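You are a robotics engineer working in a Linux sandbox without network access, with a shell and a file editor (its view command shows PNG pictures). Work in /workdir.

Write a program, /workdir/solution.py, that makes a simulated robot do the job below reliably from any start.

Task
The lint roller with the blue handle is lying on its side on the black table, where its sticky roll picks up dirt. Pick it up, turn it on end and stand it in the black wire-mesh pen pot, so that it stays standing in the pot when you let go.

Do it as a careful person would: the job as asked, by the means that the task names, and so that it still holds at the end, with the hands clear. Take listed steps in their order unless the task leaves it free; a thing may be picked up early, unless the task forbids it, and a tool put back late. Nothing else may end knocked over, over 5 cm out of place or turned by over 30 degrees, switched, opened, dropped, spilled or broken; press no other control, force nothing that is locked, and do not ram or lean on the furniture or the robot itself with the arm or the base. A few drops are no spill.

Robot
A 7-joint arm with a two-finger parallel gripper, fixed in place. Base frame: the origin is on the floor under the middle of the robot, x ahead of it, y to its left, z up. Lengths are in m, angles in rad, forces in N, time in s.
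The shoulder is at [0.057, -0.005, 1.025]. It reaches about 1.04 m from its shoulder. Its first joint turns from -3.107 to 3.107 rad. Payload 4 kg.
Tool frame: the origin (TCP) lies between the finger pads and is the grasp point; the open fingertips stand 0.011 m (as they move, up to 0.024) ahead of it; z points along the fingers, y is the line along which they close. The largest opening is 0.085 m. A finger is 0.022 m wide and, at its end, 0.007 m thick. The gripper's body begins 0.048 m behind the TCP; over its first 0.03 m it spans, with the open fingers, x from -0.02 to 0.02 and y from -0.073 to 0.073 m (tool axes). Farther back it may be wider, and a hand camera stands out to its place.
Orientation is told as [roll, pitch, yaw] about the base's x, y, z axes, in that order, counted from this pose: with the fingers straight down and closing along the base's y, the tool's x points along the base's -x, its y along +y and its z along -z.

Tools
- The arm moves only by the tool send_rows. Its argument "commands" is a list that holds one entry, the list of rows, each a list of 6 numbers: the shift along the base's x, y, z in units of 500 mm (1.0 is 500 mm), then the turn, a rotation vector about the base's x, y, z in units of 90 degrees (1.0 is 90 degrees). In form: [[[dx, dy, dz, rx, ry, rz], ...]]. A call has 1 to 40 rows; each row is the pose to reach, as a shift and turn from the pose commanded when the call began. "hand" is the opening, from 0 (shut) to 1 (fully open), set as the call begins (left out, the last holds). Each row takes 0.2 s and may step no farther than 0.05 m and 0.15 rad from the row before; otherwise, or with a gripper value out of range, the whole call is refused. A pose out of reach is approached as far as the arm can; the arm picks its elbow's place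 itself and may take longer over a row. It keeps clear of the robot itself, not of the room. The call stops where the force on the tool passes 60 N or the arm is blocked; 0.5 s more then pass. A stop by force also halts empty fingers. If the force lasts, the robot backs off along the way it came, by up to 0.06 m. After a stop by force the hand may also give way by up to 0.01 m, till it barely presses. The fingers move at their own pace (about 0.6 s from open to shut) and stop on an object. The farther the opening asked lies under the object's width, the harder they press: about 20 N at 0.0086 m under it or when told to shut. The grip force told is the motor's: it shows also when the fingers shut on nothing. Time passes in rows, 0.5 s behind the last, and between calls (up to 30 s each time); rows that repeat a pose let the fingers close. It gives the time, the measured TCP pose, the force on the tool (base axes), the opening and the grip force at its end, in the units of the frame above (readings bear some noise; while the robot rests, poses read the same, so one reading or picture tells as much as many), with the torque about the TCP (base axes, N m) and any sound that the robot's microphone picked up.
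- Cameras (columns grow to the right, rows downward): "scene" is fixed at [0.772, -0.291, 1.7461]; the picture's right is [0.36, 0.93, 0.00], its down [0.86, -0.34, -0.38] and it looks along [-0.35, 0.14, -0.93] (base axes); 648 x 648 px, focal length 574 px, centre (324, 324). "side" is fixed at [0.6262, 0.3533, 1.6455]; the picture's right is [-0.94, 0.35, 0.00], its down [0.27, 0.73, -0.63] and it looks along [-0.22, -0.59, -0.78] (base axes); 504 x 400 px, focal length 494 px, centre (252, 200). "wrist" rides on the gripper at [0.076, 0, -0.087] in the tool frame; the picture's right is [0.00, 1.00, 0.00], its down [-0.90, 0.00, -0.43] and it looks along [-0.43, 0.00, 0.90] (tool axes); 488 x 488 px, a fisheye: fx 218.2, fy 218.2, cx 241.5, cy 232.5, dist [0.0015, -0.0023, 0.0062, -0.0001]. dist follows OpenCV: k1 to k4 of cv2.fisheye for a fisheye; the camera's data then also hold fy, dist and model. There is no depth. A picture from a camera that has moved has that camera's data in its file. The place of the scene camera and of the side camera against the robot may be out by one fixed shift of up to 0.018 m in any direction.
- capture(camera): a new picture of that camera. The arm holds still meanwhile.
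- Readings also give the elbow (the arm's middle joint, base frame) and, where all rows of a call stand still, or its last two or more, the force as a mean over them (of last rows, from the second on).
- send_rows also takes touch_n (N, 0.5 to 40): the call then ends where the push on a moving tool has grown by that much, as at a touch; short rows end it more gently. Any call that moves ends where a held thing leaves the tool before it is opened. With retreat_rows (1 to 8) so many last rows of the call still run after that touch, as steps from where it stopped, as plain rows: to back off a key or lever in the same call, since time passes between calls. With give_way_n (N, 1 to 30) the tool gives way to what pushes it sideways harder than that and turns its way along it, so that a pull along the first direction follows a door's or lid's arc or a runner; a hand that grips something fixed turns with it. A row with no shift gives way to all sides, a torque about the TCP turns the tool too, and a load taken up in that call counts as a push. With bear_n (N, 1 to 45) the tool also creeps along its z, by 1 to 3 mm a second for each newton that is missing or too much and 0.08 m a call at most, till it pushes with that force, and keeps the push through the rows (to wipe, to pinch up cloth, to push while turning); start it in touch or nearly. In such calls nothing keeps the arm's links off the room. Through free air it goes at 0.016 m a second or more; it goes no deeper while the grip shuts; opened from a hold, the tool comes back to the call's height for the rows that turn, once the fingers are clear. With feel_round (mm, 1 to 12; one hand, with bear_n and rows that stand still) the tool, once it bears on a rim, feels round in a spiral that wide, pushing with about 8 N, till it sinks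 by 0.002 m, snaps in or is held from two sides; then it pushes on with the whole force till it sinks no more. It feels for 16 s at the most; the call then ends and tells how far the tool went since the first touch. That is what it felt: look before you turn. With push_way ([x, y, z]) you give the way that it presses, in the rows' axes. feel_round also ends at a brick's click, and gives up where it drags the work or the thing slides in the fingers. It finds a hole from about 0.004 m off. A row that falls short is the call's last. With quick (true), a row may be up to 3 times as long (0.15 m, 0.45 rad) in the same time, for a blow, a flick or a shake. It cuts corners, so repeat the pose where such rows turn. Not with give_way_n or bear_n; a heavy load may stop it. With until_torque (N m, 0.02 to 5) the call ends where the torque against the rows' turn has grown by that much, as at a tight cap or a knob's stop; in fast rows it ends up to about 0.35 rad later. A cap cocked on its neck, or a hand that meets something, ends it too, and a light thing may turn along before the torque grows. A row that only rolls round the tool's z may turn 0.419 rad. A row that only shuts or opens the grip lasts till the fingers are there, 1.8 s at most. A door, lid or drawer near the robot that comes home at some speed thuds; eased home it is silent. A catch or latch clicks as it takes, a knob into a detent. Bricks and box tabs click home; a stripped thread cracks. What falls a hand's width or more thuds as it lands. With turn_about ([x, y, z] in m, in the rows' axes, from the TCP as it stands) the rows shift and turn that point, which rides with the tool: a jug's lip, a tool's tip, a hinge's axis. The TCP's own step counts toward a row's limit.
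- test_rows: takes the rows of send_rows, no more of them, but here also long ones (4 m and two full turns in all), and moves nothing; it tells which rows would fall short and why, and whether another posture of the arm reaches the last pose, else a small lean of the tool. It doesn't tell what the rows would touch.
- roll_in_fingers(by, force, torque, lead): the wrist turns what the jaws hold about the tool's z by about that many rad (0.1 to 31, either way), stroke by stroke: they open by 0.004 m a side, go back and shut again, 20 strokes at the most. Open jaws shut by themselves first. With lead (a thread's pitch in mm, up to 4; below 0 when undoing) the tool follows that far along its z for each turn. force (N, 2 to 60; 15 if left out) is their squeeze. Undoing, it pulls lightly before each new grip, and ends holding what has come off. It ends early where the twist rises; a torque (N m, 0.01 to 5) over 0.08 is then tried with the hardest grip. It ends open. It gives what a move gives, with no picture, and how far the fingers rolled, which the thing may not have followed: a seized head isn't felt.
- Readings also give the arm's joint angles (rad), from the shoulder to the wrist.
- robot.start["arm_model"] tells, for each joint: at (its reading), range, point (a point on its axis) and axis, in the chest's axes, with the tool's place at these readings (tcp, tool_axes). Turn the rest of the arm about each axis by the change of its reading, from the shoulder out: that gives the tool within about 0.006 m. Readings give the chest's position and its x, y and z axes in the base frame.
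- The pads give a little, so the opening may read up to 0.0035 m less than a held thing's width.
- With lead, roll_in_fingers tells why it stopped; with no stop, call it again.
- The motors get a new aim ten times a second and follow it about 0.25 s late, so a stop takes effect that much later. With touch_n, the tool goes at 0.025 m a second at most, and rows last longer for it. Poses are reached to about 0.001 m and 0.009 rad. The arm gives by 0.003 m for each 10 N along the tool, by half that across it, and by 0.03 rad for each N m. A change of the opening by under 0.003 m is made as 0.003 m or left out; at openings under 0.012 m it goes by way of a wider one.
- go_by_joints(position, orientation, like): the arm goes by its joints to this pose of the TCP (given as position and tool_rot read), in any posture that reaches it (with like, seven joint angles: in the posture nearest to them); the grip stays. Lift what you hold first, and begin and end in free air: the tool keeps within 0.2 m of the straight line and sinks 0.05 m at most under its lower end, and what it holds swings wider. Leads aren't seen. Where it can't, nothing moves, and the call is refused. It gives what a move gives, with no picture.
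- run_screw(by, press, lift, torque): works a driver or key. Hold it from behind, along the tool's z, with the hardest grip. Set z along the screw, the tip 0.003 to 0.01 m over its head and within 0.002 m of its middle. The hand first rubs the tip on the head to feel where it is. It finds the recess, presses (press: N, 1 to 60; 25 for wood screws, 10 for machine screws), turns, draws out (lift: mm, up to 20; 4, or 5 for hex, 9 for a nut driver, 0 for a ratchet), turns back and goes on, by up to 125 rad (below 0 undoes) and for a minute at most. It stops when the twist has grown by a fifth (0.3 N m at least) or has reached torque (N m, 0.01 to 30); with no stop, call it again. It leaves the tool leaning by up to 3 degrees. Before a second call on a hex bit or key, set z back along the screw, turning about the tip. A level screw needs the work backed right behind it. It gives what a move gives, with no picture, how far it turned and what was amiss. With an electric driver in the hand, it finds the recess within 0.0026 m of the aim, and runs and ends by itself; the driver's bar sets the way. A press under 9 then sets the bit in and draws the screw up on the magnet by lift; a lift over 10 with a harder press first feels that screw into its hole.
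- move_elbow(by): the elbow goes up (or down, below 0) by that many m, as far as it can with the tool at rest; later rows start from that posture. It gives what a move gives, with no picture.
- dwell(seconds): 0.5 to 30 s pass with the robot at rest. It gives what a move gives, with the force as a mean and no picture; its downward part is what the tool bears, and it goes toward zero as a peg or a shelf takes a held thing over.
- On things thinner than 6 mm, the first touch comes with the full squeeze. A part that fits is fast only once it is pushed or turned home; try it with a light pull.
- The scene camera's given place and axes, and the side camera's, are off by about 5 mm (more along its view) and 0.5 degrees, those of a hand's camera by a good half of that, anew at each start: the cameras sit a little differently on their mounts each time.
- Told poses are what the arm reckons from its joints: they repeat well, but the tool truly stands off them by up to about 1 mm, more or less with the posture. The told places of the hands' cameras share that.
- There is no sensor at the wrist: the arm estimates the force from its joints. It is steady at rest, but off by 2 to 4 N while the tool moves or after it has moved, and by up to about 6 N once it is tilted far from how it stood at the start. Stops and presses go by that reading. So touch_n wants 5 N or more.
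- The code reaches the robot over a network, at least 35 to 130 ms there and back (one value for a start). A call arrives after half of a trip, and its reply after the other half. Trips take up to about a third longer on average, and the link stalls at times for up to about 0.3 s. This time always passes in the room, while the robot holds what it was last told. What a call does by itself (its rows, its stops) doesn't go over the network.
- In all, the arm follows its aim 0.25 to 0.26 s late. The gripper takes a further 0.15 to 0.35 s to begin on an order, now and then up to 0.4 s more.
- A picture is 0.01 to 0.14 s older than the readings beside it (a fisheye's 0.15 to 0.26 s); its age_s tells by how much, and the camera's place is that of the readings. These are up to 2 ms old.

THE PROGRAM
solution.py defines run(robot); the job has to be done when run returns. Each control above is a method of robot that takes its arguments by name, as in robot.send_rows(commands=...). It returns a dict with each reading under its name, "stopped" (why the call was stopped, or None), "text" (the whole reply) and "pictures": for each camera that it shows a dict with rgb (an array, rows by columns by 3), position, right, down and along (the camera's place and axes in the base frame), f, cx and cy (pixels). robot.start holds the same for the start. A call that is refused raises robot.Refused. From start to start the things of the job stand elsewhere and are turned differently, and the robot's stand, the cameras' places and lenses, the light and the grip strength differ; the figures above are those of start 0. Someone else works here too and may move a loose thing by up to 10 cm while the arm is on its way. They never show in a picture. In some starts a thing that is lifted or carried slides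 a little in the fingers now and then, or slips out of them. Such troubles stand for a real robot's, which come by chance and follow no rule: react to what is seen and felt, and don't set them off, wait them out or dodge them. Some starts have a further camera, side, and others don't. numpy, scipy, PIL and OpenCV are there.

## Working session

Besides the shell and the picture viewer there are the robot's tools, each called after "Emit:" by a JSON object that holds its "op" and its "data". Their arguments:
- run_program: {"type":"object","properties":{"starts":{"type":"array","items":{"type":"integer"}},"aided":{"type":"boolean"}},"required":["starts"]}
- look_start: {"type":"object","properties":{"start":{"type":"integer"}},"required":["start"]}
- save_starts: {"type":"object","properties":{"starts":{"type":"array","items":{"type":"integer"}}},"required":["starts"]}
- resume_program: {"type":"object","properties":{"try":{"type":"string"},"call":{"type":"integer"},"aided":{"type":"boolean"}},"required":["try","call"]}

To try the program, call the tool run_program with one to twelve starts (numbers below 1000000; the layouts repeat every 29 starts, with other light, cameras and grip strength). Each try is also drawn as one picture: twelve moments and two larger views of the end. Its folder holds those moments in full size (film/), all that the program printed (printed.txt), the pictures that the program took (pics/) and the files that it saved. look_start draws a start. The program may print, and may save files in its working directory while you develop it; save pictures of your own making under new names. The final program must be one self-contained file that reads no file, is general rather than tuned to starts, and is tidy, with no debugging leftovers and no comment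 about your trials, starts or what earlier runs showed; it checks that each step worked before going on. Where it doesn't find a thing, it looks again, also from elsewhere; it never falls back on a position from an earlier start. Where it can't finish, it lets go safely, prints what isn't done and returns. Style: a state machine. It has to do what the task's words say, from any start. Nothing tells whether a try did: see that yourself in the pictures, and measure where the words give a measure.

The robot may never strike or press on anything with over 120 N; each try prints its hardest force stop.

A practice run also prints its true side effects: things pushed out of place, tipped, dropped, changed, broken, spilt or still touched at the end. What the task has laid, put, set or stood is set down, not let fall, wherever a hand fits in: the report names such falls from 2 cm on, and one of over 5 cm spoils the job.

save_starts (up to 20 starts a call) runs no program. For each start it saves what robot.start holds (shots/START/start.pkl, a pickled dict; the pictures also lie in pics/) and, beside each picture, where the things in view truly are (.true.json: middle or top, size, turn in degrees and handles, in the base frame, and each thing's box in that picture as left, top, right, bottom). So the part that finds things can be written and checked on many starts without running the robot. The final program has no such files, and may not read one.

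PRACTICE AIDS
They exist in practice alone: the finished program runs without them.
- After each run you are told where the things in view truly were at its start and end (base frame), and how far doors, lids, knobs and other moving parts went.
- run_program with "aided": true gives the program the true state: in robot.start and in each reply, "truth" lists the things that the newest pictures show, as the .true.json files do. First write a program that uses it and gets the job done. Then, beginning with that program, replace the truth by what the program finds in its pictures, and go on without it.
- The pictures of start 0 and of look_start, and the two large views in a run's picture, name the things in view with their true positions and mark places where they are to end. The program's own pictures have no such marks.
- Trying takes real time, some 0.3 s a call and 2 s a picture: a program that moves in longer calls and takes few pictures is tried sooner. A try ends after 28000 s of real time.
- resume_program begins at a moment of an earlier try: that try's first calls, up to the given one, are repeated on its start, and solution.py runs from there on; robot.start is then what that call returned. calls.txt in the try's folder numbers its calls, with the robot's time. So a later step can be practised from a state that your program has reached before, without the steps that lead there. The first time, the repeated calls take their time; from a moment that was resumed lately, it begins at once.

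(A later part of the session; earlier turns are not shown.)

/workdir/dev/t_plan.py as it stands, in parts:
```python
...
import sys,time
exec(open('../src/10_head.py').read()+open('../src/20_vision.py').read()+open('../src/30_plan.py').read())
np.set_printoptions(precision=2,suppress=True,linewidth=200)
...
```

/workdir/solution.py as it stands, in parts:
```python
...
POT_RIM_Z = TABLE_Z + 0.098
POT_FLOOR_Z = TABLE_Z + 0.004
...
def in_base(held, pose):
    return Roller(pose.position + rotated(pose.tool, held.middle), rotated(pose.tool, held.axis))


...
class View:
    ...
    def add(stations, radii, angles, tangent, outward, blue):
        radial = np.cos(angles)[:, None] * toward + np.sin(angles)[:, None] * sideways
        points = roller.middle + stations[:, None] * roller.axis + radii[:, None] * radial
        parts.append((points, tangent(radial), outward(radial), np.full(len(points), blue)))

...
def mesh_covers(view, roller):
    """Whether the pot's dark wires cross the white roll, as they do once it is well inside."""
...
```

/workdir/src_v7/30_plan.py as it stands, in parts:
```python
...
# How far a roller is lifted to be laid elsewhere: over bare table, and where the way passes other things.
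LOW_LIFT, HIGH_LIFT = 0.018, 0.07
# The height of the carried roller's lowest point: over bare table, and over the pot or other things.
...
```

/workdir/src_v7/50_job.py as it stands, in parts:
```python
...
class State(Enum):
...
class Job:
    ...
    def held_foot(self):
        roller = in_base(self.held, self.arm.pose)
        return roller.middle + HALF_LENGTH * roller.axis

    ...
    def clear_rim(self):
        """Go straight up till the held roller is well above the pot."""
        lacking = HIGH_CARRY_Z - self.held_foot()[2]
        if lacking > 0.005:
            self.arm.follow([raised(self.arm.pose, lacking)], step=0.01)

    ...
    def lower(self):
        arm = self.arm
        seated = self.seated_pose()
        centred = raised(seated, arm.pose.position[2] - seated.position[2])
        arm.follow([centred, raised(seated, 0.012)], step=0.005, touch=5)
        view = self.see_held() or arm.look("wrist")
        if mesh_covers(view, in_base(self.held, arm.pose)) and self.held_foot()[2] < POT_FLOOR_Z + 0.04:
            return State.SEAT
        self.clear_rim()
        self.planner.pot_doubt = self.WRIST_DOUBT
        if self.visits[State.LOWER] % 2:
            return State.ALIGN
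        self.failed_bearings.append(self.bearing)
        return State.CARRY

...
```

Emit:
{"op": "run_program", "data": {"starts": [306,308,309,310,311,312,314,317,318,319,321,325]}}

```text
start 306: the program ran to its end; ended at 105 s after 56 calls; force stops 0; side effects: none; picture: runs/029_start306/film.png
truly, at the start (base frame, m): lint roller middle [0.776, 0.04, 0.786], turned 179.0 degrees; pen pot middle [0.605, 0.188, 0.809], turned 174.0 degrees; sticky roll middle [0.722, 0.041, 0.786], turned to 0.0 degrees (shut 0.0, open 360.0)
truly, at the end (base frame, m): lint roller middle [0.604, 0.189, 0.872], turned -100.0 degrees; pen pot middle [0.605, 0.188, 0.809], turned 174.0 degrees; sticky roll middle [0.604, 0.189, 0.818], turned to 3.1 degrees (shut 0.0, open 360.0); wave transfer middle [0.765, 0.195, 0.76], its own corners [[0.72, 0.249, 0.76], [0.711, 0.149, 0.76], [0.81, 0.141, 0.76], [0.819, 0.24, 0.76]], 100% lying open; flower transfer middle [0.77, 0.32, 0.76], its own corners [[0.715, 0.364, 0.76], [0.726, 0.265, 0.76], [0.825, 0.275, 0.76], [0.815, 0.375, 0.76]], 100% lying open; blank fabric patch middle [0.885, 0.265, 0.761], its own corners [[0.842, 0.307, 0.761], [0.848, 0.217, 0.761], [0.928, 0.223, 0.761], [0.922, 0.312, 0.761]], 100% lying open
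truly, parts that move: sticky roll turns from 0 (shut) to 360 (open) degrees: 0 at the start, 0 to 3.1 on the way, 3.1 at the end
Done: the lint roller stands in the pen pot.
surv appr insp insp take rela lay_ appr insp take lift upen carr alig alig lowe seat rele veri t 104.5

start 308: the program ran to its end; ended at 96 s after 58 calls; force stops 0; side effects: none; picture: runs/029_start308/film.png
truly, at the start (base frame, m): lint roller middle [0.765, -0.158, 0.786], turned 73.0 degrees; pen pot middle [0.508, -0.029, 0.809], turned -173.0 degrees
truly, at the end (base frame, m): lint roller middle [0.506, -0.028, 0.872], turned -66.0 degrees; pen pot middle [0.508, -0.029, 0.809], turned -173.0 degrees; sticky roll middle [0.506, -0.028, 0.818], turned to -0.1 degrees (shut 0.0, open 360.0)
truly, parts that move: sticky roll turns from 0 (shut) to 360 (open) degrees: 0 at the start, -0.9 to 0.1 on the way, -0.1 at the end
Done: the lint roller stands in the pen pot.
surv appr insp insp appr insp take lift upen carr alig alig lowe alig lowe carr alig lowe alig lowe seat rele veri t 95.6

start 309: the program ran to its end; ended at 101 s after 60 calls; force stops 0; side effects: none; picture: runs/029_start309/film.png
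truly, at the start (base frame, m): lint roller middle [0.712, -0.289, 0.786], turned -149.0 degrees; pen pot middle [0.551, -0.047, 0.809], turned 25.0 degrees
truly, at the end (base frame, m): lint roller middle [0.552, -0.043, 0.872], turned -120.0 degrees; pen pot middle [0.551, -0.047, 0.809], turned 25.0 degrees; sticky roll middle [0.552, -0.043, 0.818], turned to 4.1 degrees (shut 0.0, open 360.0); wave transfer middle [0.765, 0.095, 0.76], its own corners [[0.72, 0.149, 0.76], [0.711, 0.05, 0.76], [0.81, 0.041, 0.76], [0.819, 0.14, 0.76]], 100% lying open
truly, parts that move: sticky roll turns from 0 (shut) to 360 (open) degrees: 0 at the start, 0 to 4.2 on the way, 4.1 at the end
Done: the lint roller stands in the pen pot.
surv appr insp insp appr insp take rela lay_ appr insp take lift upen carr alig alig lowe seat rele veri t 101.2

start 310: the program ran to its end; ended at 172 s after 124 calls; force stops 0; side effects: none; picture: runs/029_start310/film.png
truly, at the start (base frame, m): lint roller middle [0.859, -0.053, 0.786], turned 131.0 degrees; pen pot middle [0.681, -0.099, 0.809], turned 130.0 degrees
truly, at the end (base frame, m): lint roller middle [0.681, -0.098, 0.872], turned -119.0 degrees; pen pot middle [0.681, -0.099, 0.809], turned 130.0 degrees; sticky roll middle [0.681, -0.098, 0.818], turned to -200.3 degrees (shut 0.0, open 360.0); wave transfer middle [0.815, 0.195, 0.76], its own corners [[0.77, 0.249, 0.76], [0.761, 0.149, 0.76], [0.86, 0.141, 0.76], [0.869, 0.24, 0.76]], 100% lying open
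truly, parts that move: sticky roll turns from 0 (shut) to 360 (open) degrees: 0 at the start, -201.6 to 0 on the way, -200.3 at the end
Done: the lint roller stands in the pen pot.
surv appr insp insp take rela lay_ lay_ lay_ appr insp take lift reco surv appr insp take lift upen reco surv appr insp take lift reco surv appr insp take lift upen carr alig alig lowe seat rele veri t 171.7

start 311: the program ran to its end; ended at 94 s after 55 calls; force stops 0; side effects: none; picture: runs/029_start311/film.png
truly, at the start (base frame, m): lint roller middle [0.733, -0.159, 0.786], turned 145.0 degrees; pen pot middle [0.483, -0.066, 0.809], turned -92.0 degrees
truly, at the end (base frame, m): lint roller middle [0.483, -0.069, 0.872], turned 65.0 degrees; pen pot middle [0.483, -0.066, 0.809], turned -92.0 degrees; sticky roll middle [0.483, -0.069, 0.818], turned to 6.1 degrees (shut 0.0, open 360.0); wave transfer middle [0.815, 0.195, 0.76], its own corners [[0.77, 0.249, 0.76], [0.761, 0.149, 0.76], [0.86, 0.141, 0.76], [0.869, 0.24, 0.76]], 100% lying open
truly, parts that move: sticky roll turns from 0 (shut) to 360 (open) degrees: 0 at the start, -0.3 to 6.4 on the way, 6.1 at the end
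Done: the lint roller stands in the pen pot.
surv appr insp insp appr insp take rela lay_ appr insp take lift upen carr alig lowe seat rele veri t 94.1

start 312: the program ran to its end; ended at 100 s after 53 calls; force stops 0; side effects: none; picture: runs/029_start312/film.png
truly, at the start (base frame, m): lint roller middle [0.859, -0.119, 0.786], turned -105.0 degrees; pen pot middle [0.591, -0.022, 0.809], turned 108.0 degrees
truly, at the end (base frame, m): lint roller middle [0.591, -0.02, 0.872], turned -121.0 degrees; pen pot middle [0.591, -0.022, 0.809], turned 108.0 degrees; sticky roll middle [0.591, -0.02, 0.818], turned to -1.9 degrees (shut 0.0, open 360.0)
truly, parts that move: sticky roll turns from 0 (shut) to 360 (open) degrees: 0 at the start, -3 to 1.4 on the way, -1.9 at the end
Done: the lint roller stands in the pen pot.
surv appr insp insp take rela lay_ appr insp take lift upen carr alig lowe seat rele veri t 99.7

start 314: the program ran to its end; ended at 182 s after 103 calls; force stops 0; side effects: none; picture: runs/029_start314/film.png
truly, at the start (base frame, m): lint roller middle [0.604, 0.125, 0.786], turned 180.0 degrees; pen pot middle [0.432, 0.086, 0.809], turned 104.0 degrees
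truly, at the end (base frame, m): lint roller middle [0.432, 0.085, 0.872], turned -142.0 degrees; pen pot middle [0.432, 0.086, 0.809], turned 104.0 degrees; sticky roll middle [0.432, 0.085, 0.818], turned to -16.2 degrees (shut 0.0, open 360.0); wave transfer middle [0.715, 0.195, 0.76], its own corners [[0.67, 0.249, 0.76], [0.661, 0.149, 0.76], [0.76, 0.141, 0.76], [0.769, 0.24, 0.76]], 100% lying open; flower transfer middle [0.72, 0.32, 0.76], its own corners [[0.665, 0.364, 0.76], [0.676, 0.265, 0.76], [0.775, 0.275, 0.76], [0.765, 0.375, 0.76]], 100% lying open
truly, parts that move: sticky roll turns from 0 (shut) to 360 (open) degrees: 0 at the start, -16.2 to 1.4 on the way, -16.2 at the end
Done: the lint roller stands in the pen pot.
surv appr insp insp take rela lay_ appr insp take lift upen set_ reco surv appr insp take lift upen reco surv appr insp take lift upen carr alig alig lowe seat rele veri t 181.6

start 317: the program ran to its end; ended at 105 s after 55 calls; force stops 0; side effects: none; picture: runs/029_start317/film.png
truly, at the start (base frame, m): lint roller middle [0.74, -0.182, 0.786], turned -89.0 degrees; pen pot middle [0.639, -0.092, 0.809], turned -167.0 degrees
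truly, at the end (base frame, m): lint roller middle [0.64, -0.089, 0.872], turned 26.0 degrees; pen pot middle [0.639, -0.092, 0.809], turned -167.0 degrees; sticky roll middle [0.64, -0.089, 0.818], turned to 3.7 degrees (shut 0.0, open 360.0)
truly, parts that move: sticky roll turns from 0 (shut) to 360 (open) degrees: 0 at the start, 0 to 3.9 on the way, 3.7 at the end
Done: the lint roller stands in the pen pot.
surv appr insp insp take rela lay_ appr insp take lift upen carr alig alig lowe seat rele veri t 104.7

start 318: the program ran to its end; ended at 108 s after 58 calls; force stops 0; side effects: none; picture: runs/029_start318/film.png
truly, at the start (base frame, m): lint roller middle [0.796, -0.184, 0.786], turned 136.0 degrees; pen pot middle [0.55, -0.031, 0.809], turned 133.0 degrees
truly, at the end (base frame, m): lint roller middle [0.548, -0.03, 0.872], turned -90.0 degrees; pen pot middle [0.55, -0.031, 0.809], turned 133.0 degrees; sticky roll middle [0.548, -0.03, 0.818], turned to -1.1 degrees (shut 0.0, open 360.0); wave transfer middle [0.815, 0.145, 0.76], its own corners [[0.77, 0.199, 0.76], [0.761, 0.099, 0.76], [0.86, 0.091, 0.76], [0.869, 0.19, 0.76]], 100% lying open
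truly, parts that move: sticky roll turns from 0 (shut) to 360 (open) degrees: 0 at the start, -1.8 to 0 on the way, -1.1 at the end
Done: the lint roller stands in the pen pot.
surv appr insp insp take rela lay_ appr insp take lift upen carr alig alig alig lowe seat rele veri t 107.5

start 319: the program ran to its end; ended at 64 s after 41 calls; force stops 0; side effects: none; picture: runs/029_start319/film.png
truly, at the start (base frame, m): lint roller middle [0.753, -0.159, 0.786], turned 52.0 degrees; pen pot middle [0.446, -0.014, 0.809], turned -127.0 degrees; flower transfer middle [0.77, 0.27, 0.76], its own corners [[0.715, 0.314, 0.76], [0.726, 0.215, 0.76], [0.825, 0.225, 0.76], [0.815, 0.325, 0.76]], 100% lying open
truly, at the end (base frame, m): lint roller middle [0.446, -0.018, 0.872], turned 84.0 degrees; pen pot middle [0.446, -0.014, 0.809], turned -127.0 degrees; sticky roll middle [0.446, -0.018, 0.818], turned to -2.1 degrees (shut 0.0, open 360.0); wave transfer middle [0.765, 0.145, 0.76], its own corners [[0.72, 0.199, 0.76], [0.711, 0.099, 0.76], [0.81, 0.091, 0.76], [0.819, 0.19, 0.76]], 100% lying open
truly, parts that move: sticky roll turns from 0 (shut) to 360 (open) degrees: 0 at the start, -2.1 to 0 on the way, -2.1 at the end
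Done: the lint roller stands in the pen pot.
surv appr insp insp appr insp take lift upen carr alig alig lowe seat rele veri t 64.0

start 321: the program ran to its end; ended at 93 s after 61 calls; force stops 0; side effects: none; picture: runs/029_start321/film.png
truly, at the start (base frame, m): lint roller middle [0.796, -0.168, 0.786], turned 126.0 degrees; pen pot middle [0.614, 0.098, 0.809], turned -71.0 degrees
truly, at the end (base frame, m): lint roller middle [0.613, 0.098, 0.872], turned 128.0 degrees; pen pot middle [0.614, 0.098, 0.809], turned -71.0 degrees; sticky roll middle [0.613, 0.098, 0.818], turned to 1.4 degrees (shut 0.0, open 360.0); wave transfer middle [0.765, 0.145, 0.76], its own corners [[0.72, 0.199, 0.76], [0.711, 0.099, 0.76], [0.81, 0.091, 0.76], [0.819, 0.19, 0.76]], 100% lying open; flower transfer middle [0.77, 0.27, 0.76], its own corners [[0.715, 0.314, 0.76], [0.726, 0.215, 0.76], [0.825, 0.225, 0.76], [0.815, 0.325, 0.76]], 100% lying open
truly, parts that move: sticky roll turns from 0 (shut) to 360 (open) degrees: 0 at the start, -0.1 to 1.4 on the way, 1.4 at the end
Done: the lint roller stands in the pen pot.
surv appr insp insp appr insp take rela lay_ appr insp take lift upen carr alig alig lowe seat rele veri t 93.1

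start 325: the program ran to its end; ended at 247 s after 166 calls; force stops 0; side effects: none; picture: runs/029_start325/film.png
truly, at the start (base frame, m): lint roller middle [0.765, 0.021, 0.786], turned 74.0 degrees; pen pot middle [0.592, -0.138, 0.809], turned 115.0 degrees
truly, at the end (base frame, m): lint roller middle [0.59, -0.139, 0.872], turned -32.0 degrees; pen pot middle [0.592, -0.138, 0.809], turned 115.0 degrees; sticky roll middle [0.59, -0.139, 0.818], turned to 11.9 degrees (shut 0.0, open 360.0)
truly, parts that move: sticky roll turns from 0 (shut) to 360 (open) degrees: 0 at the start, -12 to 15.4 on the way, 11.9 at the end
Done: the lint roller stands in the pen pot.
surv appr insp insp take lift reco surv appr insp take lift upen reco surv appr insp take lift upen carr reco surv appr insp appr insp take lift upen reco surv appr insp take lift upen reco surv appr insp take rela lay_ appr insp take lift upen carr alig alig lowe seat rele veri t 247.2
```

```bash
cd /workdir && F='s/ q \[[^]]*\]//; s/stopped in row \([0-9]*\): the force.*/TOUCH \1/; s/stopped in row \([0-9]*\): the held.*/LEFT \1/'; awk '/^UPEND/{n++} n==2' runs/029_start325/trace.txt | sed "$F" | cut -c1-130 | head -22; echo; grep -A2 '^LOWER' runs/029_start308/trace.txt | sed "$F" | grep send_rows | cut -c1-130; echo; sed -n '/^RELAY/,/^APPROACH/p' runs/029_start310/trace.txt | sed "$F" | cut -c1-130 | head -14; python3 dev/landings2.py | grep '^029'
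```

```text
UPEND 
   #59 send_rows 29 {} t 96.7 p [ 0.785 -0.264  1.026] F [-0.6, -0.3, -1.8] w 0.0218 35.7  
      find_held_roller station -35.9 lean 33.3 side -0.1 off -7.1
      find_pot wrist None score 0.13 at [ 0.643 -0.271]
      find_pot scene ok score 0.28 at [ 0.601 -0.131]
CARRY 
   #63 send_rows 16 {} t 98.9 p [ 0.75  -0.24   1.027] F [-0.8, 1.1, 1.6] w 0.0 26.4 LEFT 5
RECOVER 
   #64 send_rows 5 {'hand': 0.49411764705882355} t 101.0 p [ 0.75  -0.24   1.027] F [-1.0, 0.7, 0.1] w 0.0425 0.0  
   #65 send_rows 6 {} t 102.7 p [ 0.744 -0.208  1.05 ] F [0.5, 1.6, 0.6] w 0.0425 0.1  
   #66 send_rows 4 {} t 104.1 p [ 0.744 -0.207  1.07 ] F [0.6, -0.5, 1.0] w 0.0425 0.0  
   #67 dwell  {} t 106.1 p [ 0.744 -0.207  1.07 ] F [0.7, -0.5, 1.0] w 0.0425 0.0  
SURVEY 
      find_resting_roller scene None
      find_resting_roller side [ 0.738 -0.147  0.786] [ 0.396 -0.918  0.   ]
      find_pot scene ok score 0.55 at [ 0.601 -0.132]
      find_pot wrist None score 0.14 at [ 0.692 -0.197]
      find_resting_roller wrist None
APPROACH 
   #71 go_by_joints  {} t 117.4 p [ 0.709 -0.061  0.963] F [0.4, 2.2, 0.9] w 0.0425 0.1  
INSPECT 
      find_resting_roller wrist [ 0.725 -0.142  0.786] [ 0.401 -0.916  0.   ]

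   #32 send_rows 25 {'touch_n': 5} t 49.8 p [ 0.51  -0.021  0.96 ] F [-0.1, -2.8, -0.3] w 0.022 43.1 TOUCH 18
   #37 send_rows 24 {'touch_n': 5} t 58.0 p [ 0.51  -0.022  0.953] F [-1.3, -1.5, 0.3] w 0.022 42.7 TOUCH 19
   #44 send_rows 25 {'touch_n': 5} t 70.7 p [ 0.502 -0.017  0.947] F [0.0, -4.5, -0.3] w 0.022 43.4 TOUCH 21
   #49 send_rows 25 {'touch_n': 5} t 80.7 p [ 0.502 -0.018  0.92 ] F [0.6, -2.4, 1.6] w 0.0216 42.7  

RELAY 
   #16 send_rows 19 {} t 32.4 p [0.676 0.167 0.812] F [0.6, -2.0, 5.6] w 0.0227 21.9  
LAY_DOWN 
   #17 send_rows 10 {'touch_n': 6} t 33.9 p [0.676 0.168 0.811] F [0.6, 0.2, -1.5] w 0.0227 21.6 TOUCH 4
LAY_DOWN 
   #18 send_rows 9 {'touch_n': 6} t 35.4 p [0.676 0.169 0.811] F [-0.1, 0.2, -2.5] w 0.0227 21.3 TOUCH 4
LAY_DOWN 
   #19 send_rows 9 {'touch_n': 6} t 36.7 p [0.677 0.169 0.81 ] F [-0.6, 0.9, -2.3] w 0.0227 22.0 TOUCH 4
   #20 send_rows 5 {'hand': 0.49411764705882355} t 38.7 p [0.676 0.168 0.81 ] F [-0.2, 0.8, -1.2] w 0.042 0.1  
   #21 send_rows 7 {} t 40.7 p [0.674 0.182 0.859] F [0.2, 0.9, 0.0] w 0.042 0.1  
   #22 send_rows 10 {} t 43.3 p [0.655 0.199 1.045] F [-0.5, 1.5, 0.0] w 0.042 0.1  
      find_resting_roller wrist [0.671 0.191 0.786] [-0.173  0.985  0.   ]
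APPROACH 
029:325 CARR lean 35 bank -15 row 5/16 h 24 lateral 3 turn -153 
029:310 LIFT lean 35 bank 0 row 5/6 h 5 lateral 1 turn 0 
029:325 LIFT lean 35 bank 0 row 8/9 h 11 lateral 1 turn -0 
029:310 LIFT lean 25 bank -10 row 7/9 h 10 lateral 1 turn -4 
029:310 UPEN lean 35 bank 0 row 13/30 h 15 lateral 1 turn 9 
029:325 UPEN lean 35 bank 0 row 16/31 h 18 lateral 1 turn 12 
029:325 UPEN lean 35 bank -5 row 20/20 h 15 lateral 3 turn -33 
029:325 UPEN lean 25 bank 15 row 10/29 h 12 lateral 12 turn -1 
029:314 UPEN lean 35 bank 300 row 5/8 h 19 lateral 2 turn 120 
```

```bash
cd /workdir && python3 - <<'E'
p='src/50_job.py';s=open(p).read()
s=s.replace('''        if mesh_covers(view, in_base(self.held, arm.pose)) and self.held_foot()[2] < POT_FLOOR_Z + 0.04:
            return State.SEAT
        self.clear_rim()
''','''        height = self.held_foot()[2]
        if height < POT_FLOOR_Z + 0.04:
            if mesh_covers(view, in_base(self.held, arm.pose)):
                return State.SEAT
        elif height < POT_RIM_Z - 0.02 and self.visits[State.LOWER] % 3:
            return State.LOWER  # Past the rim, a light touch is no reason to turn back.
        self.clear_rim()
''')
open(p,'w').write(s)
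p='src/30_plan.py';s=open(p).read()
s=s.replace("LOW_LIFT, HIGH_LIFT = 0.018, 0.07","LOW_LIFT, HIGH_LIFT = 0.018, 0.06")
open(p,'w').write(s)
E
./build.sh; awk 'length>120{print FILENAME": "FNR}' solution.py; python3 -m pyflakes solution.py 2>&1 | head; python3 - <<'E'
import ast,re
src=open('/workdir/solution.py').read();t=ast.parse(src)
names=set()
for n in ast.walk(t):
    if isinstance(n,(ast.FunctionDef,ast.ClassDef)): names.add(n.name)
    if isinstance(n,ast.Name) and isinstance(n.ctx,ast.Store): names.add(n.id)
    if isinstance(n,ast.Attribute) and isinstance(n.ctx,ast.Store): names.add(n.attr)
    if isinstance(n,ast.alias): names.add(n.asname or n.name)
print('used once:',[n for n in sorted(names) if len(re.findall(r'\b'+re.escape(n)+r'\b',src))<2])
print('file or truth use:',re.findall(r'\bopen\(|pickle|truth|\.json|imwrite',src))
E
grep -n '#' solution.py | grep -v -- '-----' | cut -c1-150; grep -n "print(" solution.py
```

```text
1445 solution.py
python3.13: No module named pyflakes
used once: ['align', 'approach', 'give_up', 'inspect', 'lay_down', 'recover', 'relay', 'release', 'search', 'seat', 'set_down', 'survey', 'verify']
file or truth use: []
508:        other &= (around > 0.06) | ndimage.binary_opening(other, np.ones((4, 4)))  # Not the roller's own fringe.
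619:# The hand and wrist as balls: x, y, z in the tool frame, and radius.
629:# How far a roller is lifted to be laid elsewhere: over bare table, and where the way passes other things.
631:# The height of the carried roller's lowest point: over bare table, and over the pot or other things.
633:# Where to hold the upright roller to see the pot: how far short of it, and how far aside.
636:# The headings with which the hand may hold the upright roller.
638:# Beyond this station the handle tapers toward its tip, and a grip is not to be trusted.
641:# A way to take the handle: `lean` points the fingers toward the roll; `bank` rolls the hand about
642:# a lying roller, or is its bearing toward a standing one; `facing` is 1 with the camera on the roll's
643:# side and -1 with it on the handle's; `shift` moves the grip from the neck toward the handle's tip.
776:        pot_costs += np.maximum(np.abs(joints[:, 4]) - 1.0, 0) * 2  # A wrist rolled far over cannot upend evenly.
937:# Heights of the TCP at which the hand clears the pot, and a standing roller too.
1105:    # Steps that several states share.
1134:            self.arm.rest(0.5)  # A fresh reading tells whether the roller is still there.
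1204:    # The states.
1387:            return State.LOWER  # Past the rim, a light touch is no reason to turn back.
1417:            print("Done: the lint roller stands in the pen pot.")
1431:        print(f"Not done: the lint roller is not seen standing in the pen pot ({self.trouble}).")
```

Emit:
{"op": "run_program", "data": {"starts": [330,331,332,333,334,335,336,337,338,339,340,341]}}

```text
start 330: the program ran to its end; ended at 101 s after 59 calls; force stops 0; side effects: none; picture: runs/030_start330/film.png
truly, at the start (base frame, m): lint roller middle [0.851, 0.014, 0.786], turned -129.0 degrees; pen pot middle [0.526, -0.065, 0.809], turned -150.0 degrees
truly, at the end (base frame, m): lint roller middle [0.524, -0.064, 0.872], turned 48.0 degrees; pen pot middle [0.526, -0.065, 0.809], turned -150.0 degrees; sticky roll middle [0.524, -0.064, 0.818], turned to 2.6 degrees (shut 0.0, open 360.0)
truly, parts that move: sticky roll turns from 0 (shut) to 360 (open) degrees: 0 at the start, 0 to 2.6 on the way, 2.6 at the end
Done: the lint roller stands in the pen pot.

start 331: the program ran to its end; ended at 99 s after 55 calls; force stops 0; side effects: none; picture: runs/030_start331/film.png
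truly, at the start (base frame, m): lint roller middle [0.76, -0.093, 0.786], turned -147.0 degrees; pen pot middle [0.595, 0.03, 0.809], turned 169.0 degrees
truly, at the end (base frame, m): lint roller middle [0.595, 0.03, 0.872], turned -105.0 degrees; pen pot middle [0.595, 0.03, 0.809], turned 169.0 degrees; sticky roll middle [0.595, 0.03, 0.818], turned to -0.6 degrees (shut 0.0, open 360.0); wave transfer middle [0.815, 0.195, 0.76], its own corners [[0.77, 0.249, 0.76], [0.761, 0.149, 0.76], [0.86, 0.141, 0.76], [0.869, 0.24, 0.76]], 100% lying open
truly, parts that move: sticky roll turns from 0 (shut) to 360 (open) degrees: 0 at the start, -1.6 to 0.4 on the way, -0.6 at the end
Done: the lint roller stands in the pen pot.

start 332: the program ran to its end; ended at 67 s after 36 calls; force stops 0; side effects: none; picture: runs/030_start332/film.png
truly, at the start (base frame, m): lint roller middle [0.885, 0.154, 0.786], turned 42.0 degrees; pen pot middle [0.652, 0.118, 0.809], turned -28.0 degrees
truly, at the end (base frame, m): lint roller middle [0.651, 0.119, 0.872], turned 82.0 degrees; pen pot middle [0.652, 0.118, 0.809], turned -28.0 degrees; sticky roll middle [0.651, 0.119, 0.818], turned to 1.3 degrees (shut 0.0, open 360.0); wave transfer middle [0.765, 0.195, 0.76], its own corners [[0.72, 0.249, 0.76], [0.711, 0.15, 0.76], [0.81, 0.141, 0.76], [0.819, 0.24, 0.76]], 100% lying open; flower transfer middle [0.77, 0.32, 0.76], its own corners [[0.715, 0.364, 0.76], [0.726, 0.265, 0.76], [0.825, 0.276, 0.76], [0.814, 0.375, 0.76]], 100% lying open; blank fabric patch middle [0.885, 0.265, 0.761], its own corners [[0.842, 0.307, 0.761], [0.848, 0.217, 0.761], [0.928, 0.223, 0.761], [0.922, 0.313, 0.761]], 100% lying open
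truly, parts that move: sticky roll turns from 0 (shut) to 360 (open) degrees: 0 at the start, 0 to 1.3 on the way, 1.3 at the end
Done: the lint roller stands in the pen pot.

start 333: the program ran to its end; ended at 97 s after 58 calls; force stops 0; side effects: none; picture: runs/030_start333/film.png
truly, at the start (base frame, m): lint roller middle [0.762, -0.159, 0.786], turned 24.0 degrees; pen pot middle [0.449, -0.119, 0.809], turned 127.0 degrees
truly, at the end (base frame, m): lint roller middle [0.449, -0.121, 0.872], turned -142.0 degrees; pen pot middle [0.449, -0.119, 0.809], turned 127.0 degrees; sticky roll middle [0.449, -0.121, 0.818], turned to -2.2 degrees (shut 0.0, open 360.0); wave transfer middle [0.715, 0.195, 0.76], its own corners [[0.67, 0.249, 0.76], [0.661, 0.149, 0.76], [0.76, 0.141, 0.76], [0.769, 0.24, 0.76]], 100% lying open
truly, parts that move: sticky roll turns from 0 (shut) to 360 (open) degrees: 0 at the start, -2.3 to 0 on the way, -2.2 at the end
Done: the lint roller stands in the pen pot.

start 334: the program ran to its end; ended at 67 s after 39 calls; force stops 0; side effects: none; picture: runs/030_start334/film.png
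truly, at the start (base frame, m): lint roller middle [0.715, 0.214, 0.786], turned 75.0 degrees; pen pot middle [0.263, 0.228, 0.809], turned 70.0 degrees
truly, at the end (base frame, m): lint roller middle [0.262, 0.231, 0.872], turned -82.0 degrees; pen pot middle [0.263, 0.228, 0.809], turned 70.0 degrees; sticky roll middle [0.262, 0.231, 0.818], turned to -8.2 degrees (shut 0.0, open 360.0); wave transfer middle [0.565, 0.345, 0.76], its own corners [[0.52, 0.399, 0.76], [0.511, 0.299, 0.76], [0.611, 0.291, 0.76], [0.619, 0.39, 0.76]], 100% lying open
truly, parts that move: sticky roll turns from 0 (shut) to 360 (open) degrees: 0 at the start, -8.2 to 0 on the way, -8.2 at the end
Done: the lint roller stands in the pen pot.

start 335: the program ran to its end; ended at 107 s after 65 calls; force stops 0; side effects: none; picture: runs/030_start335/film.png
truly, at the start (base frame, m): lint roller middle [0.776, 0.04, 0.786], turned 179.0 degrees; pen pot middle [0.605, 0.188, 0.809], turned 174.0 degrees
truly, at the end (base frame, m): lint roller middle [0.603, 0.189, 0.872], turned -4.0 degrees; pen pot middle [0.605, 0.188, 0.809], turned 174.0 degrees; sticky roll middle [0.603, 0.189, 0.818], turned to 0.1 degrees (shut 0.0, open 360.0); wave transfer middle [0.765, 0.195, 0.76], its own corners [[0.72, 0.249, 0.76], [0.711, 0.149, 0.76], [0.81, 0.141, 0.76], [0.819, 0.24, 0.76]], 100% lying open; flower transfer middle [0.77, 0.32, 0.76], its own corners [[0.715, 0.364, 0.76], [0.726, 0.265, 0.76], [0.825, 0.275, 0.76], [0.815, 0.375, 0.76]], 100% lying open
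truly, parts that move: sticky roll turns from 0 (shut) to 360 (open) degrees: 0 at the start, -3.7 to 0.1 on the way, 0.1 at the end
Done: the lint roller stands in the pen pot.

start 336: the program ran to its end; ended at 71 s after 36 calls; force stops 0; side effects: none; picture: runs/030_start336/film.png
truly, at the start (base frame, m): lint roller middle [0.687, -0.063, 0.786], turned -92.0 degrees; pen pot middle [0.478, -0.008, 0.809], turned 115.0 degrees
truly, at the end (base frame, m): lint roller middle [0.477, -0.006, 0.872], turned -81.0 degrees; pen pot middle [0.478, -0.008, 0.809], turned 115.0 degrees; sticky roll middle [0.477, -0.006, 0.818], turned to 3.4 degrees (shut 0.0, open 360.0)
truly, parts that move: sticky roll turns from 0 (shut) to 360 (open) degrees: 0 at the start, -1.4 to 3.5 on the way, 3.4 at the end
Done: the lint roller stands in the pen pot.

start 337: the program ran to its end; ended at 66 s after 38 calls; force stops 0; side effects: none; picture: runs/030_start337/film.png
truly, at the start (base frame, m): lint roller middle [0.765, -0.158, 0.786], turned 73.0 degrees; pen pot middle [0.508, -0.029, 0.809], turned -173.0 degrees
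truly, at the end (base frame, m): lint roller middle [0.507, -0.032, 0.872], turned -101.0 degrees; pen pot middle [0.508, -0.029, 0.809], turned -173.0 degrees; sticky roll middle [0.507, -0.032, 0.818], turned to -1.6 degrees (shut 0.0, open 360.0); wave transfer middle [0.815, 0.195, 0.76], its own corners [[0.77, 0.249, 0.76], [0.761, 0.15, 0.76], [0.86, 0.141, 0.76], [0.869, 0.24, 0.76]], 100% lying open
truly, parts that move: sticky roll turns from 0 (shut) to 360 (open) degrees: 0 at the start, -1.6 to 0 on the way, -1.6 at the end
Done: the lint roller stands in the pen pot.

start 338: the program ran to its end; ended at 91 s after 58 calls; force stops 0; side effects: none; picture: runs/030_start338/film.png
truly, at the start (base frame, m): lint roller middle [0.712, -0.289, 0.786], turned -149.0 degrees; pen pot middle [0.551, -0.047, 0.809], turned 25.0 degrees
truly, at the end (base frame, m): lint roller middle [0.551, -0.043, 0.872], turned 83.0 degrees; pen pot middle [0.551, -0.047, 0.809], turned 25.0 degrees; sticky roll middle [0.551, -0.043, 0.818], turned to 2.7 degrees (shut 0.0, open 360.0); wave transfer middle [0.765, 0.095, 0.76], its own corners [[0.72, 0.149, 0.76], [0.711, 0.049, 0.76], [0.81, 0.041, 0.76], [0.819, 0.14, 0.76]], 100% lying open
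truly, parts that move: sticky roll turns from 0 (shut) to 360 (open) degrees: 0 at the start, 0 to 2.7 on the way, 2.7 at the end
Done: the lint roller stands in the pen pot.

start 339: the program ran to its end; ended at 103 s after 56 calls; force stops 0; side effects: none; picture: runs/030_start339/film.png
truly, at the start (base frame, m): lint roller middle [0.859, -0.053, 0.786], turned 131.0 degrees; pen pot middle [0.681, -0.099, 0.809], turned 130.0 degrees
truly, at the end (base frame, m): lint roller middle [0.681, -0.098, 0.872], turned -88.0 degrees; pen pot middle [0.681, -0.099, 0.809], turned 130.0 degrees; sticky roll middle [0.681, -0.098, 0.818], turned to -2.3 degrees (shut 0.0, open 360.0); wave transfer middle [0.815, 0.195, 0.76], its own corners [[0.77, 0.249, 0.76], [0.761, 0.149, 0.76], [0.86, 0.141, 0.76], [0.869, 0.24, 0.76]], 100% lying open; flower transfer middle [0.82, 0.32, 0.76], its own corners [[0.765, 0.364, 0.76], [0.776, 0.265, 0.76], [0.875, 0.275, 0.76], [0.865, 0.375, 0.76]], 100% lying open
truly, parts that move: sticky roll turns from 0 (shut) to 360 (open) degrees: 0 at the start, -2.6 to 0 on the way, -2.3 at the end
Done: the lint roller stands in the pen pot.

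start 340: the program ran to its end; ended at 116 s after 82 calls; force stops 0; side effects: none; picture: runs/030_start340/film.png
truly, at the start (base frame, m): lint roller middle [0.733, -0.159, 0.786], turned 145.0 degrees; pen pot middle [0.483, -0.066, 0.809], turned -92.0 degrees; sticky roll middle [0.689, -0.128, 0.786], turned to 0.0 degrees (shut 0.0, open 360.0)
truly, at the end (base frame, m): lint roller middle [0.482, -0.064, 0.872], turned 73.0 degrees; pen pot middle [0.483, -0.066, 0.809], turned -92.0 degrees; sticky roll middle [0.482, -0.064, 0.818], turned to -20.0 degrees (shut 0.0, open 360.0)
truly, parts that move: sticky roll turns from 0 (shut) to 360 (open) degrees: 0 at the start, -21.2 to 0.1 on the way, -20 at the end
Done: the lint roller stands in the pen pot.

start 341: the program ran to its end; ended at 101 s after 55 calls; force stops 0; side effects: none; picture: runs/030_start341/film.png
truly, at the start (base frame, m): lint roller middle [0.859, -0.119, 0.786], turned -105.0 degrees; pen pot middle [0.591, -0.022, 0.809], turned 108.0 degrees
truly, at the end (base frame, m): lint roller middle [0.592, -0.02, 0.872], turned -124.0 degrees; pen pot middle [0.591, -0.022, 0.809], turned 108.0 degrees; sticky roll middle [0.592, -0.02, 0.818], turned to -1.1 degrees (shut 0.0, open 360.0)
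truly, parts that move: sticky roll turns from 0 (shut) to 360 (open) degrees: 0 at the start, -1.6 to 1.3 on the way, -1.1 at the end
Done: the lint roller stands in the pen pot.
```

```bash
cd /workdir && wc -l solution.py && ls -d runs/030_* && for d in runs/030_start*; do echo "== $d: $(wc -l < $d/calls.txt) calls"; cat $d/printed.txt | head -20; done
```

```text
1445 solution.py
runs/030_start330
runs/030_start331
runs/030_start332
runs/030_start333
runs/030_start334
runs/030_start335
runs/030_start336
runs/030_start337
runs/030_start338
runs/030_start339
runs/030_start340
runs/030_start341
== runs/030_start330: 59 calls
Done: the lint roller stands in the pen pot.
== runs/030_start331: 55 calls
Done: the lint roller stands in the pen pot.
== runs/030_start332: 36 calls
Done: the lint roller stands in the pen pot.
== runs/030_start333: 58 calls
Done: the lint roller stands in the pen pot.
== runs/030_start334: 39 calls
Done: the lint roller stands in the pen pot.
== runs/030_start335: 65 calls
Done: the lint roller stands in the pen pot.
== runs/030_start336: 36 calls
Done: the lint roller stands in the pen pot.
== runs/030_start337: 38 calls
Done: the lint roller stands in the pen pot.
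== runs/030_start338: 58 calls
Done: the lint roller stands in the pen pot.
== runs/030_start339: 56 calls
Done: the lint roller stands in the pen pot.
== runs/030_start340: 82 calls
Done: the lint roller stands in the pen pot.
== runs/030_start341: 55 calls
Done: the lint roller stands in the pen pot.
```

```bash
cd /workdir && ls runs/030_start333 runs/030_start333/film && cat runs/030_start333/calls.txt | cut -c1-220
```

```text
runs/030_start333:
calls.txt
film
film.png
pics
printed.txt
solution.py

runs/030_start333/film:
00_0s.png
01_20s.png
02_25s.png
03_30s.png
04_38s.png
05_45s.png
06_54s.png
07_58s.png
08_66s.png
09_83s.png
10_91s.png
11_97s.png
1 14.4 s go_by_joints
2 14.5 s test_rows
3 14.5 s capture
4 19.6 s send_rows
5 19.8 s capture
6 24.9 s send_rows
7 25.0 s capture
8 25.3 s capture
9 27.6 s send_rows
10 29.8 s send_rows
11 29.8 s capture
12 30.1 s capture
13 33.0 s send_rows
14 35.1 s send_rows
15 35.2 s capture
16 37.8 s send_rows
17 37.8 s capture
18 38.5 s capture
19 38.9 s test_rows
20 41.4 s send_rows
21 43.4 s send_rows
22 45.2 s send_rows
23 47.5 s send_rows
24 49.6 s dwell
25 49.7 s capture
26 49.7 s capture
27 49.8 s capture
28 53.5 s go_by_joints
29 53.5 s test_rows
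30 53.6 s capture
31 53.9 s capture
32 55.6 s send_rows
33 57.7 s send_rows
34 57.8 s capture
35 58.1 s capture
36 61.0 s send_rows
37 63.1 s send_rows
38 63.2 s capture
39 65.4 s send_rows
40 65.5 s capture
41 66.1 s capture
42 66.5 s test_rows
43 73.3 s send_rows
44 73.3 s capture
45 74.0 s test_rows
46 76.8 s send_rows
47 76.8 s capture
48 77.4 s test_rows
49 83.0 s send_rows
50 83.0 s capture
51 85.1 s send_rows
52 87.6 s send_rows
53 87.7 s capture
54 90.7 s send_rows
55 93.7 s send_rows
56 95.7 s send_rows
57 97.2 s dwell
58 97.3 s capture
```

View /workdir/runs/030_start333/film.png

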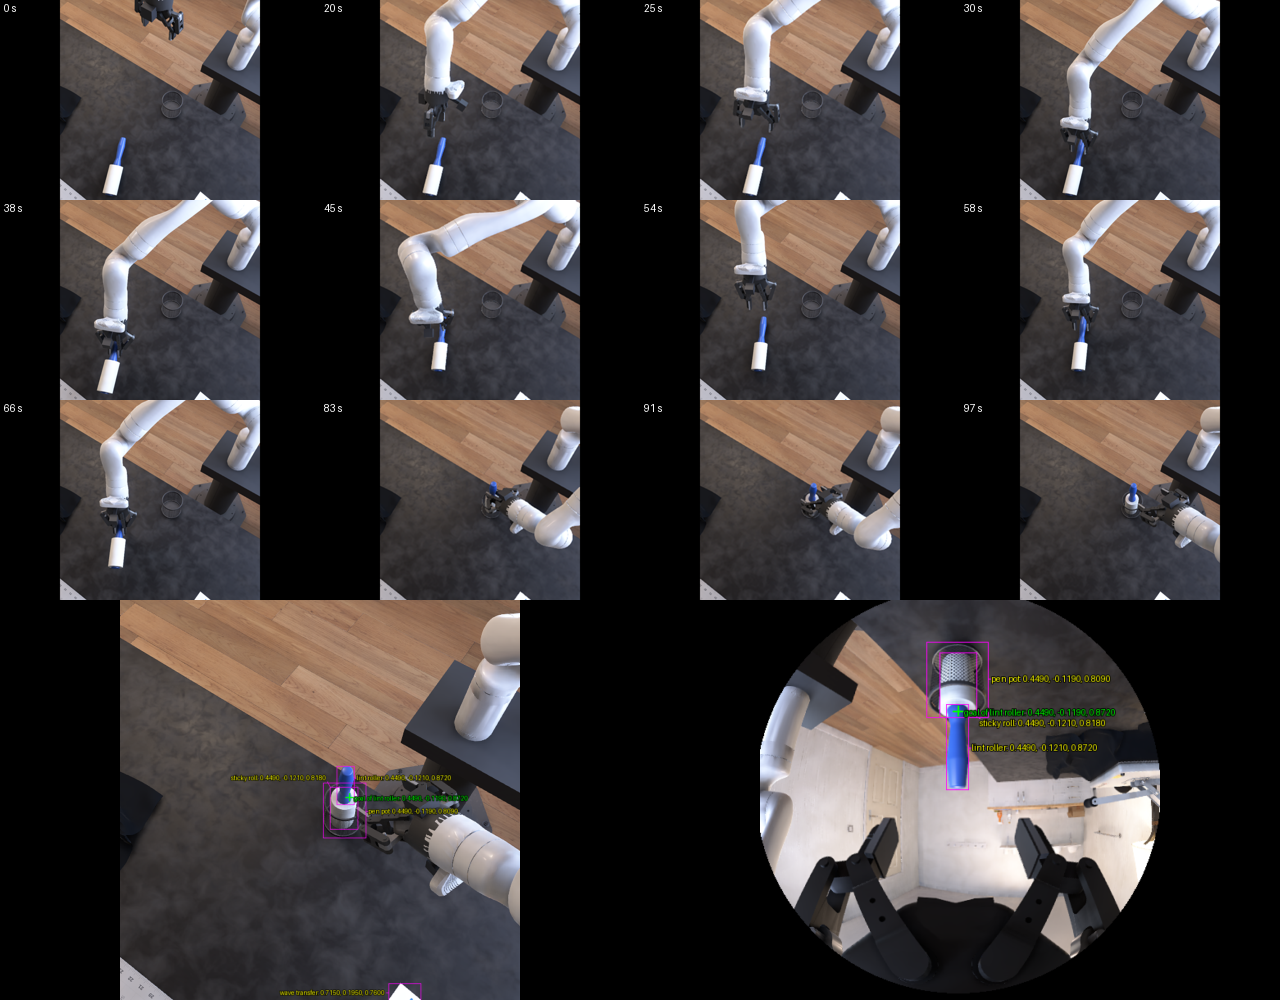

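View /workdir/runs/030_start340/film.png

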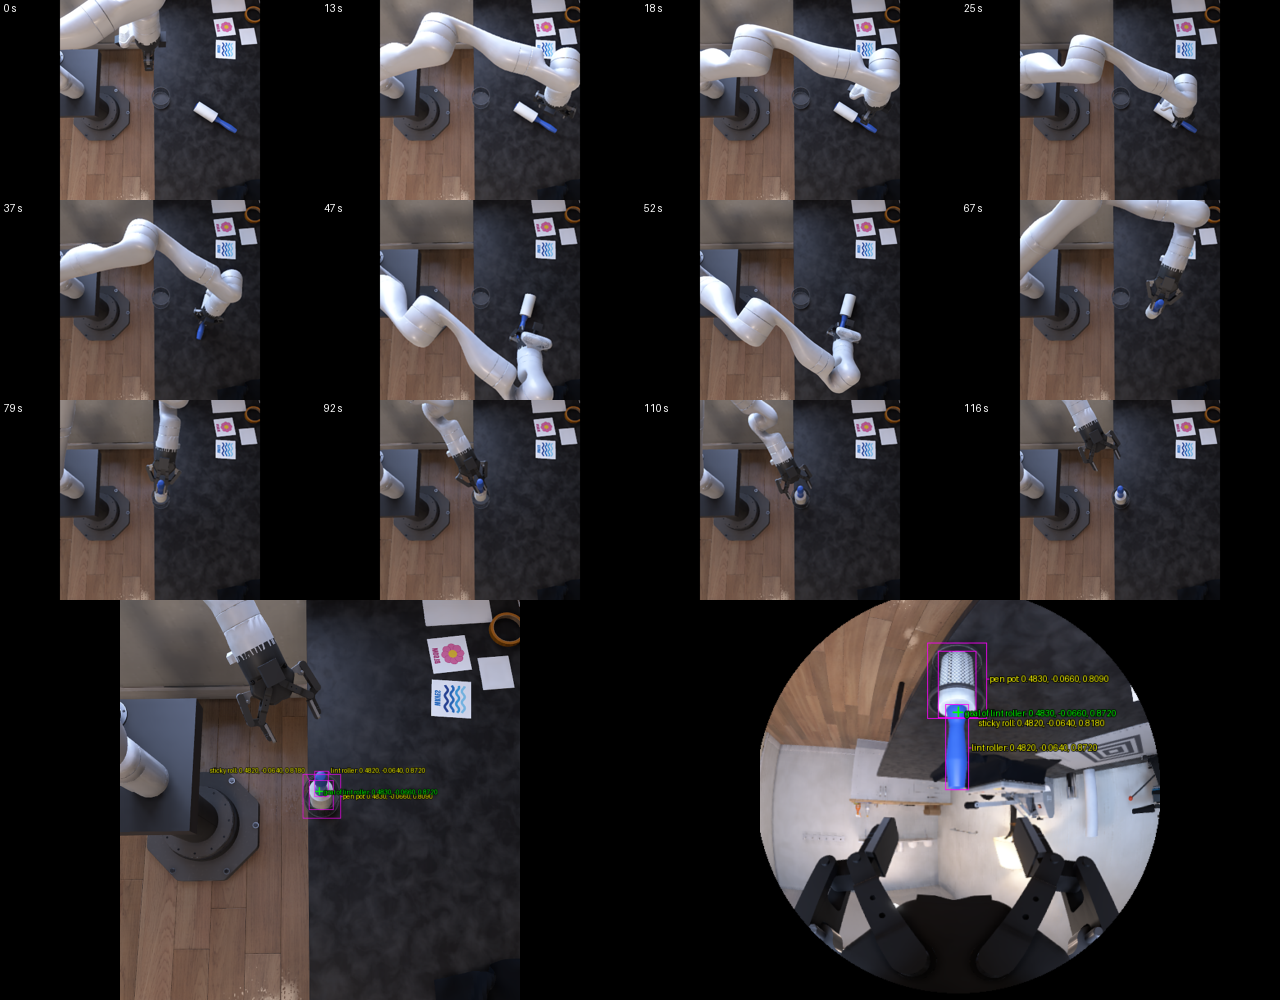

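```bash
cd /workdir && for s in 330 331 332 333 334 335 336 337 338 339 340 341; do echo "== $s"; awk '{printf "%s ", substr($4,1,4)} END{print ""}' runs/030_start$s/calls.txt; done; cmp solution.py runs/030_start340/solution.py && echo same
```

```text
== 330
go_b test capt send capt send capt capt go_b test capt capt send send capt capt send send capt test send send send send send capt go_b test capt send send capt capt send send capt send capt capt test send capt test send capt test send capt test send capt send send capt send send send dwel capt 
== 331
go_b test capt send capt send capt go_b test capt send send capt capt send send capt test send send send send send capt go_b test capt capt send send capt capt send send capt send capt capt test send capt test send capt test send capt send send capt send send send dwel capt 
== 332
go_b test capt send capt send capt capt send send capt capt send send capt send capt capt test send capt capt test send capt test send capt send send capt send send send dwel capt 
== 333
go_b test capt send capt send capt capt send send capt capt send send capt send capt capt test send send send send dwel capt capt capt go_b test capt capt send send capt capt send send capt send capt capt test send capt test send capt test send capt send send capt send send send dwel capt 
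== 334
go_b test capt send capt send capt go_b test capt capt send send capt capt send send capt send capt capt test send send capt test send capt test send capt send send capt send send send dwel capt 
== 335
go_b test capt send capt send capt capt capt go_b test capt capt capt send send capt capt send send capt test send send send send send capt go_b test capt capt capt send send capt capt capt send send capt send capt capt capt test send capt test send capt test send capt test send capt send send capt send send send dwel capt 
== 336
go_b test capt send capt send capt send send capt capt send send capt send capt test send capt test send capt test send capt test send capt send send capt send send send dwel capt 
== 337
go_b test capt send capt send capt send send capt capt send send capt send capt capt test send capt capt test send capt test send capt test send capt send send capt send send send dwel capt 
== 338
go_b test capt send capt send capt go_b test capt send send capt capt send send capt test send send send send send capt go_b test capt capt send send capt capt send send capt send capt capt test send capt test send capt test send capt test send capt send send capt send send send dwel capt 
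== 339
go_b test capt send capt send capt capt send send capt capt send send capt test send send send send send capt go_b test capt capt send send capt capt send send capt send capt capt test send capt test send capt test send capt test send capt send send capt send send send dwel capt 
== 340
go_b test capt send capt send capt capt go_b test capt capt send send capt capt send send capt test send send send send send capt go_b test capt send send capt capt send send capt send capt test send capt test send capt test send capt test send capt send capt test send capt send test send capt test send capt send capt test send capt send test send capt test send capt send send capt send send send dwel capt 
== 341
go_b test capt send capt send capt send send capt capt send send capt test send send send send send capt go_b test capt capt send send capt capt send send capt send capt capt test send capt test send capt test send capt test send capt send send capt send send send dwel capt 
same
```

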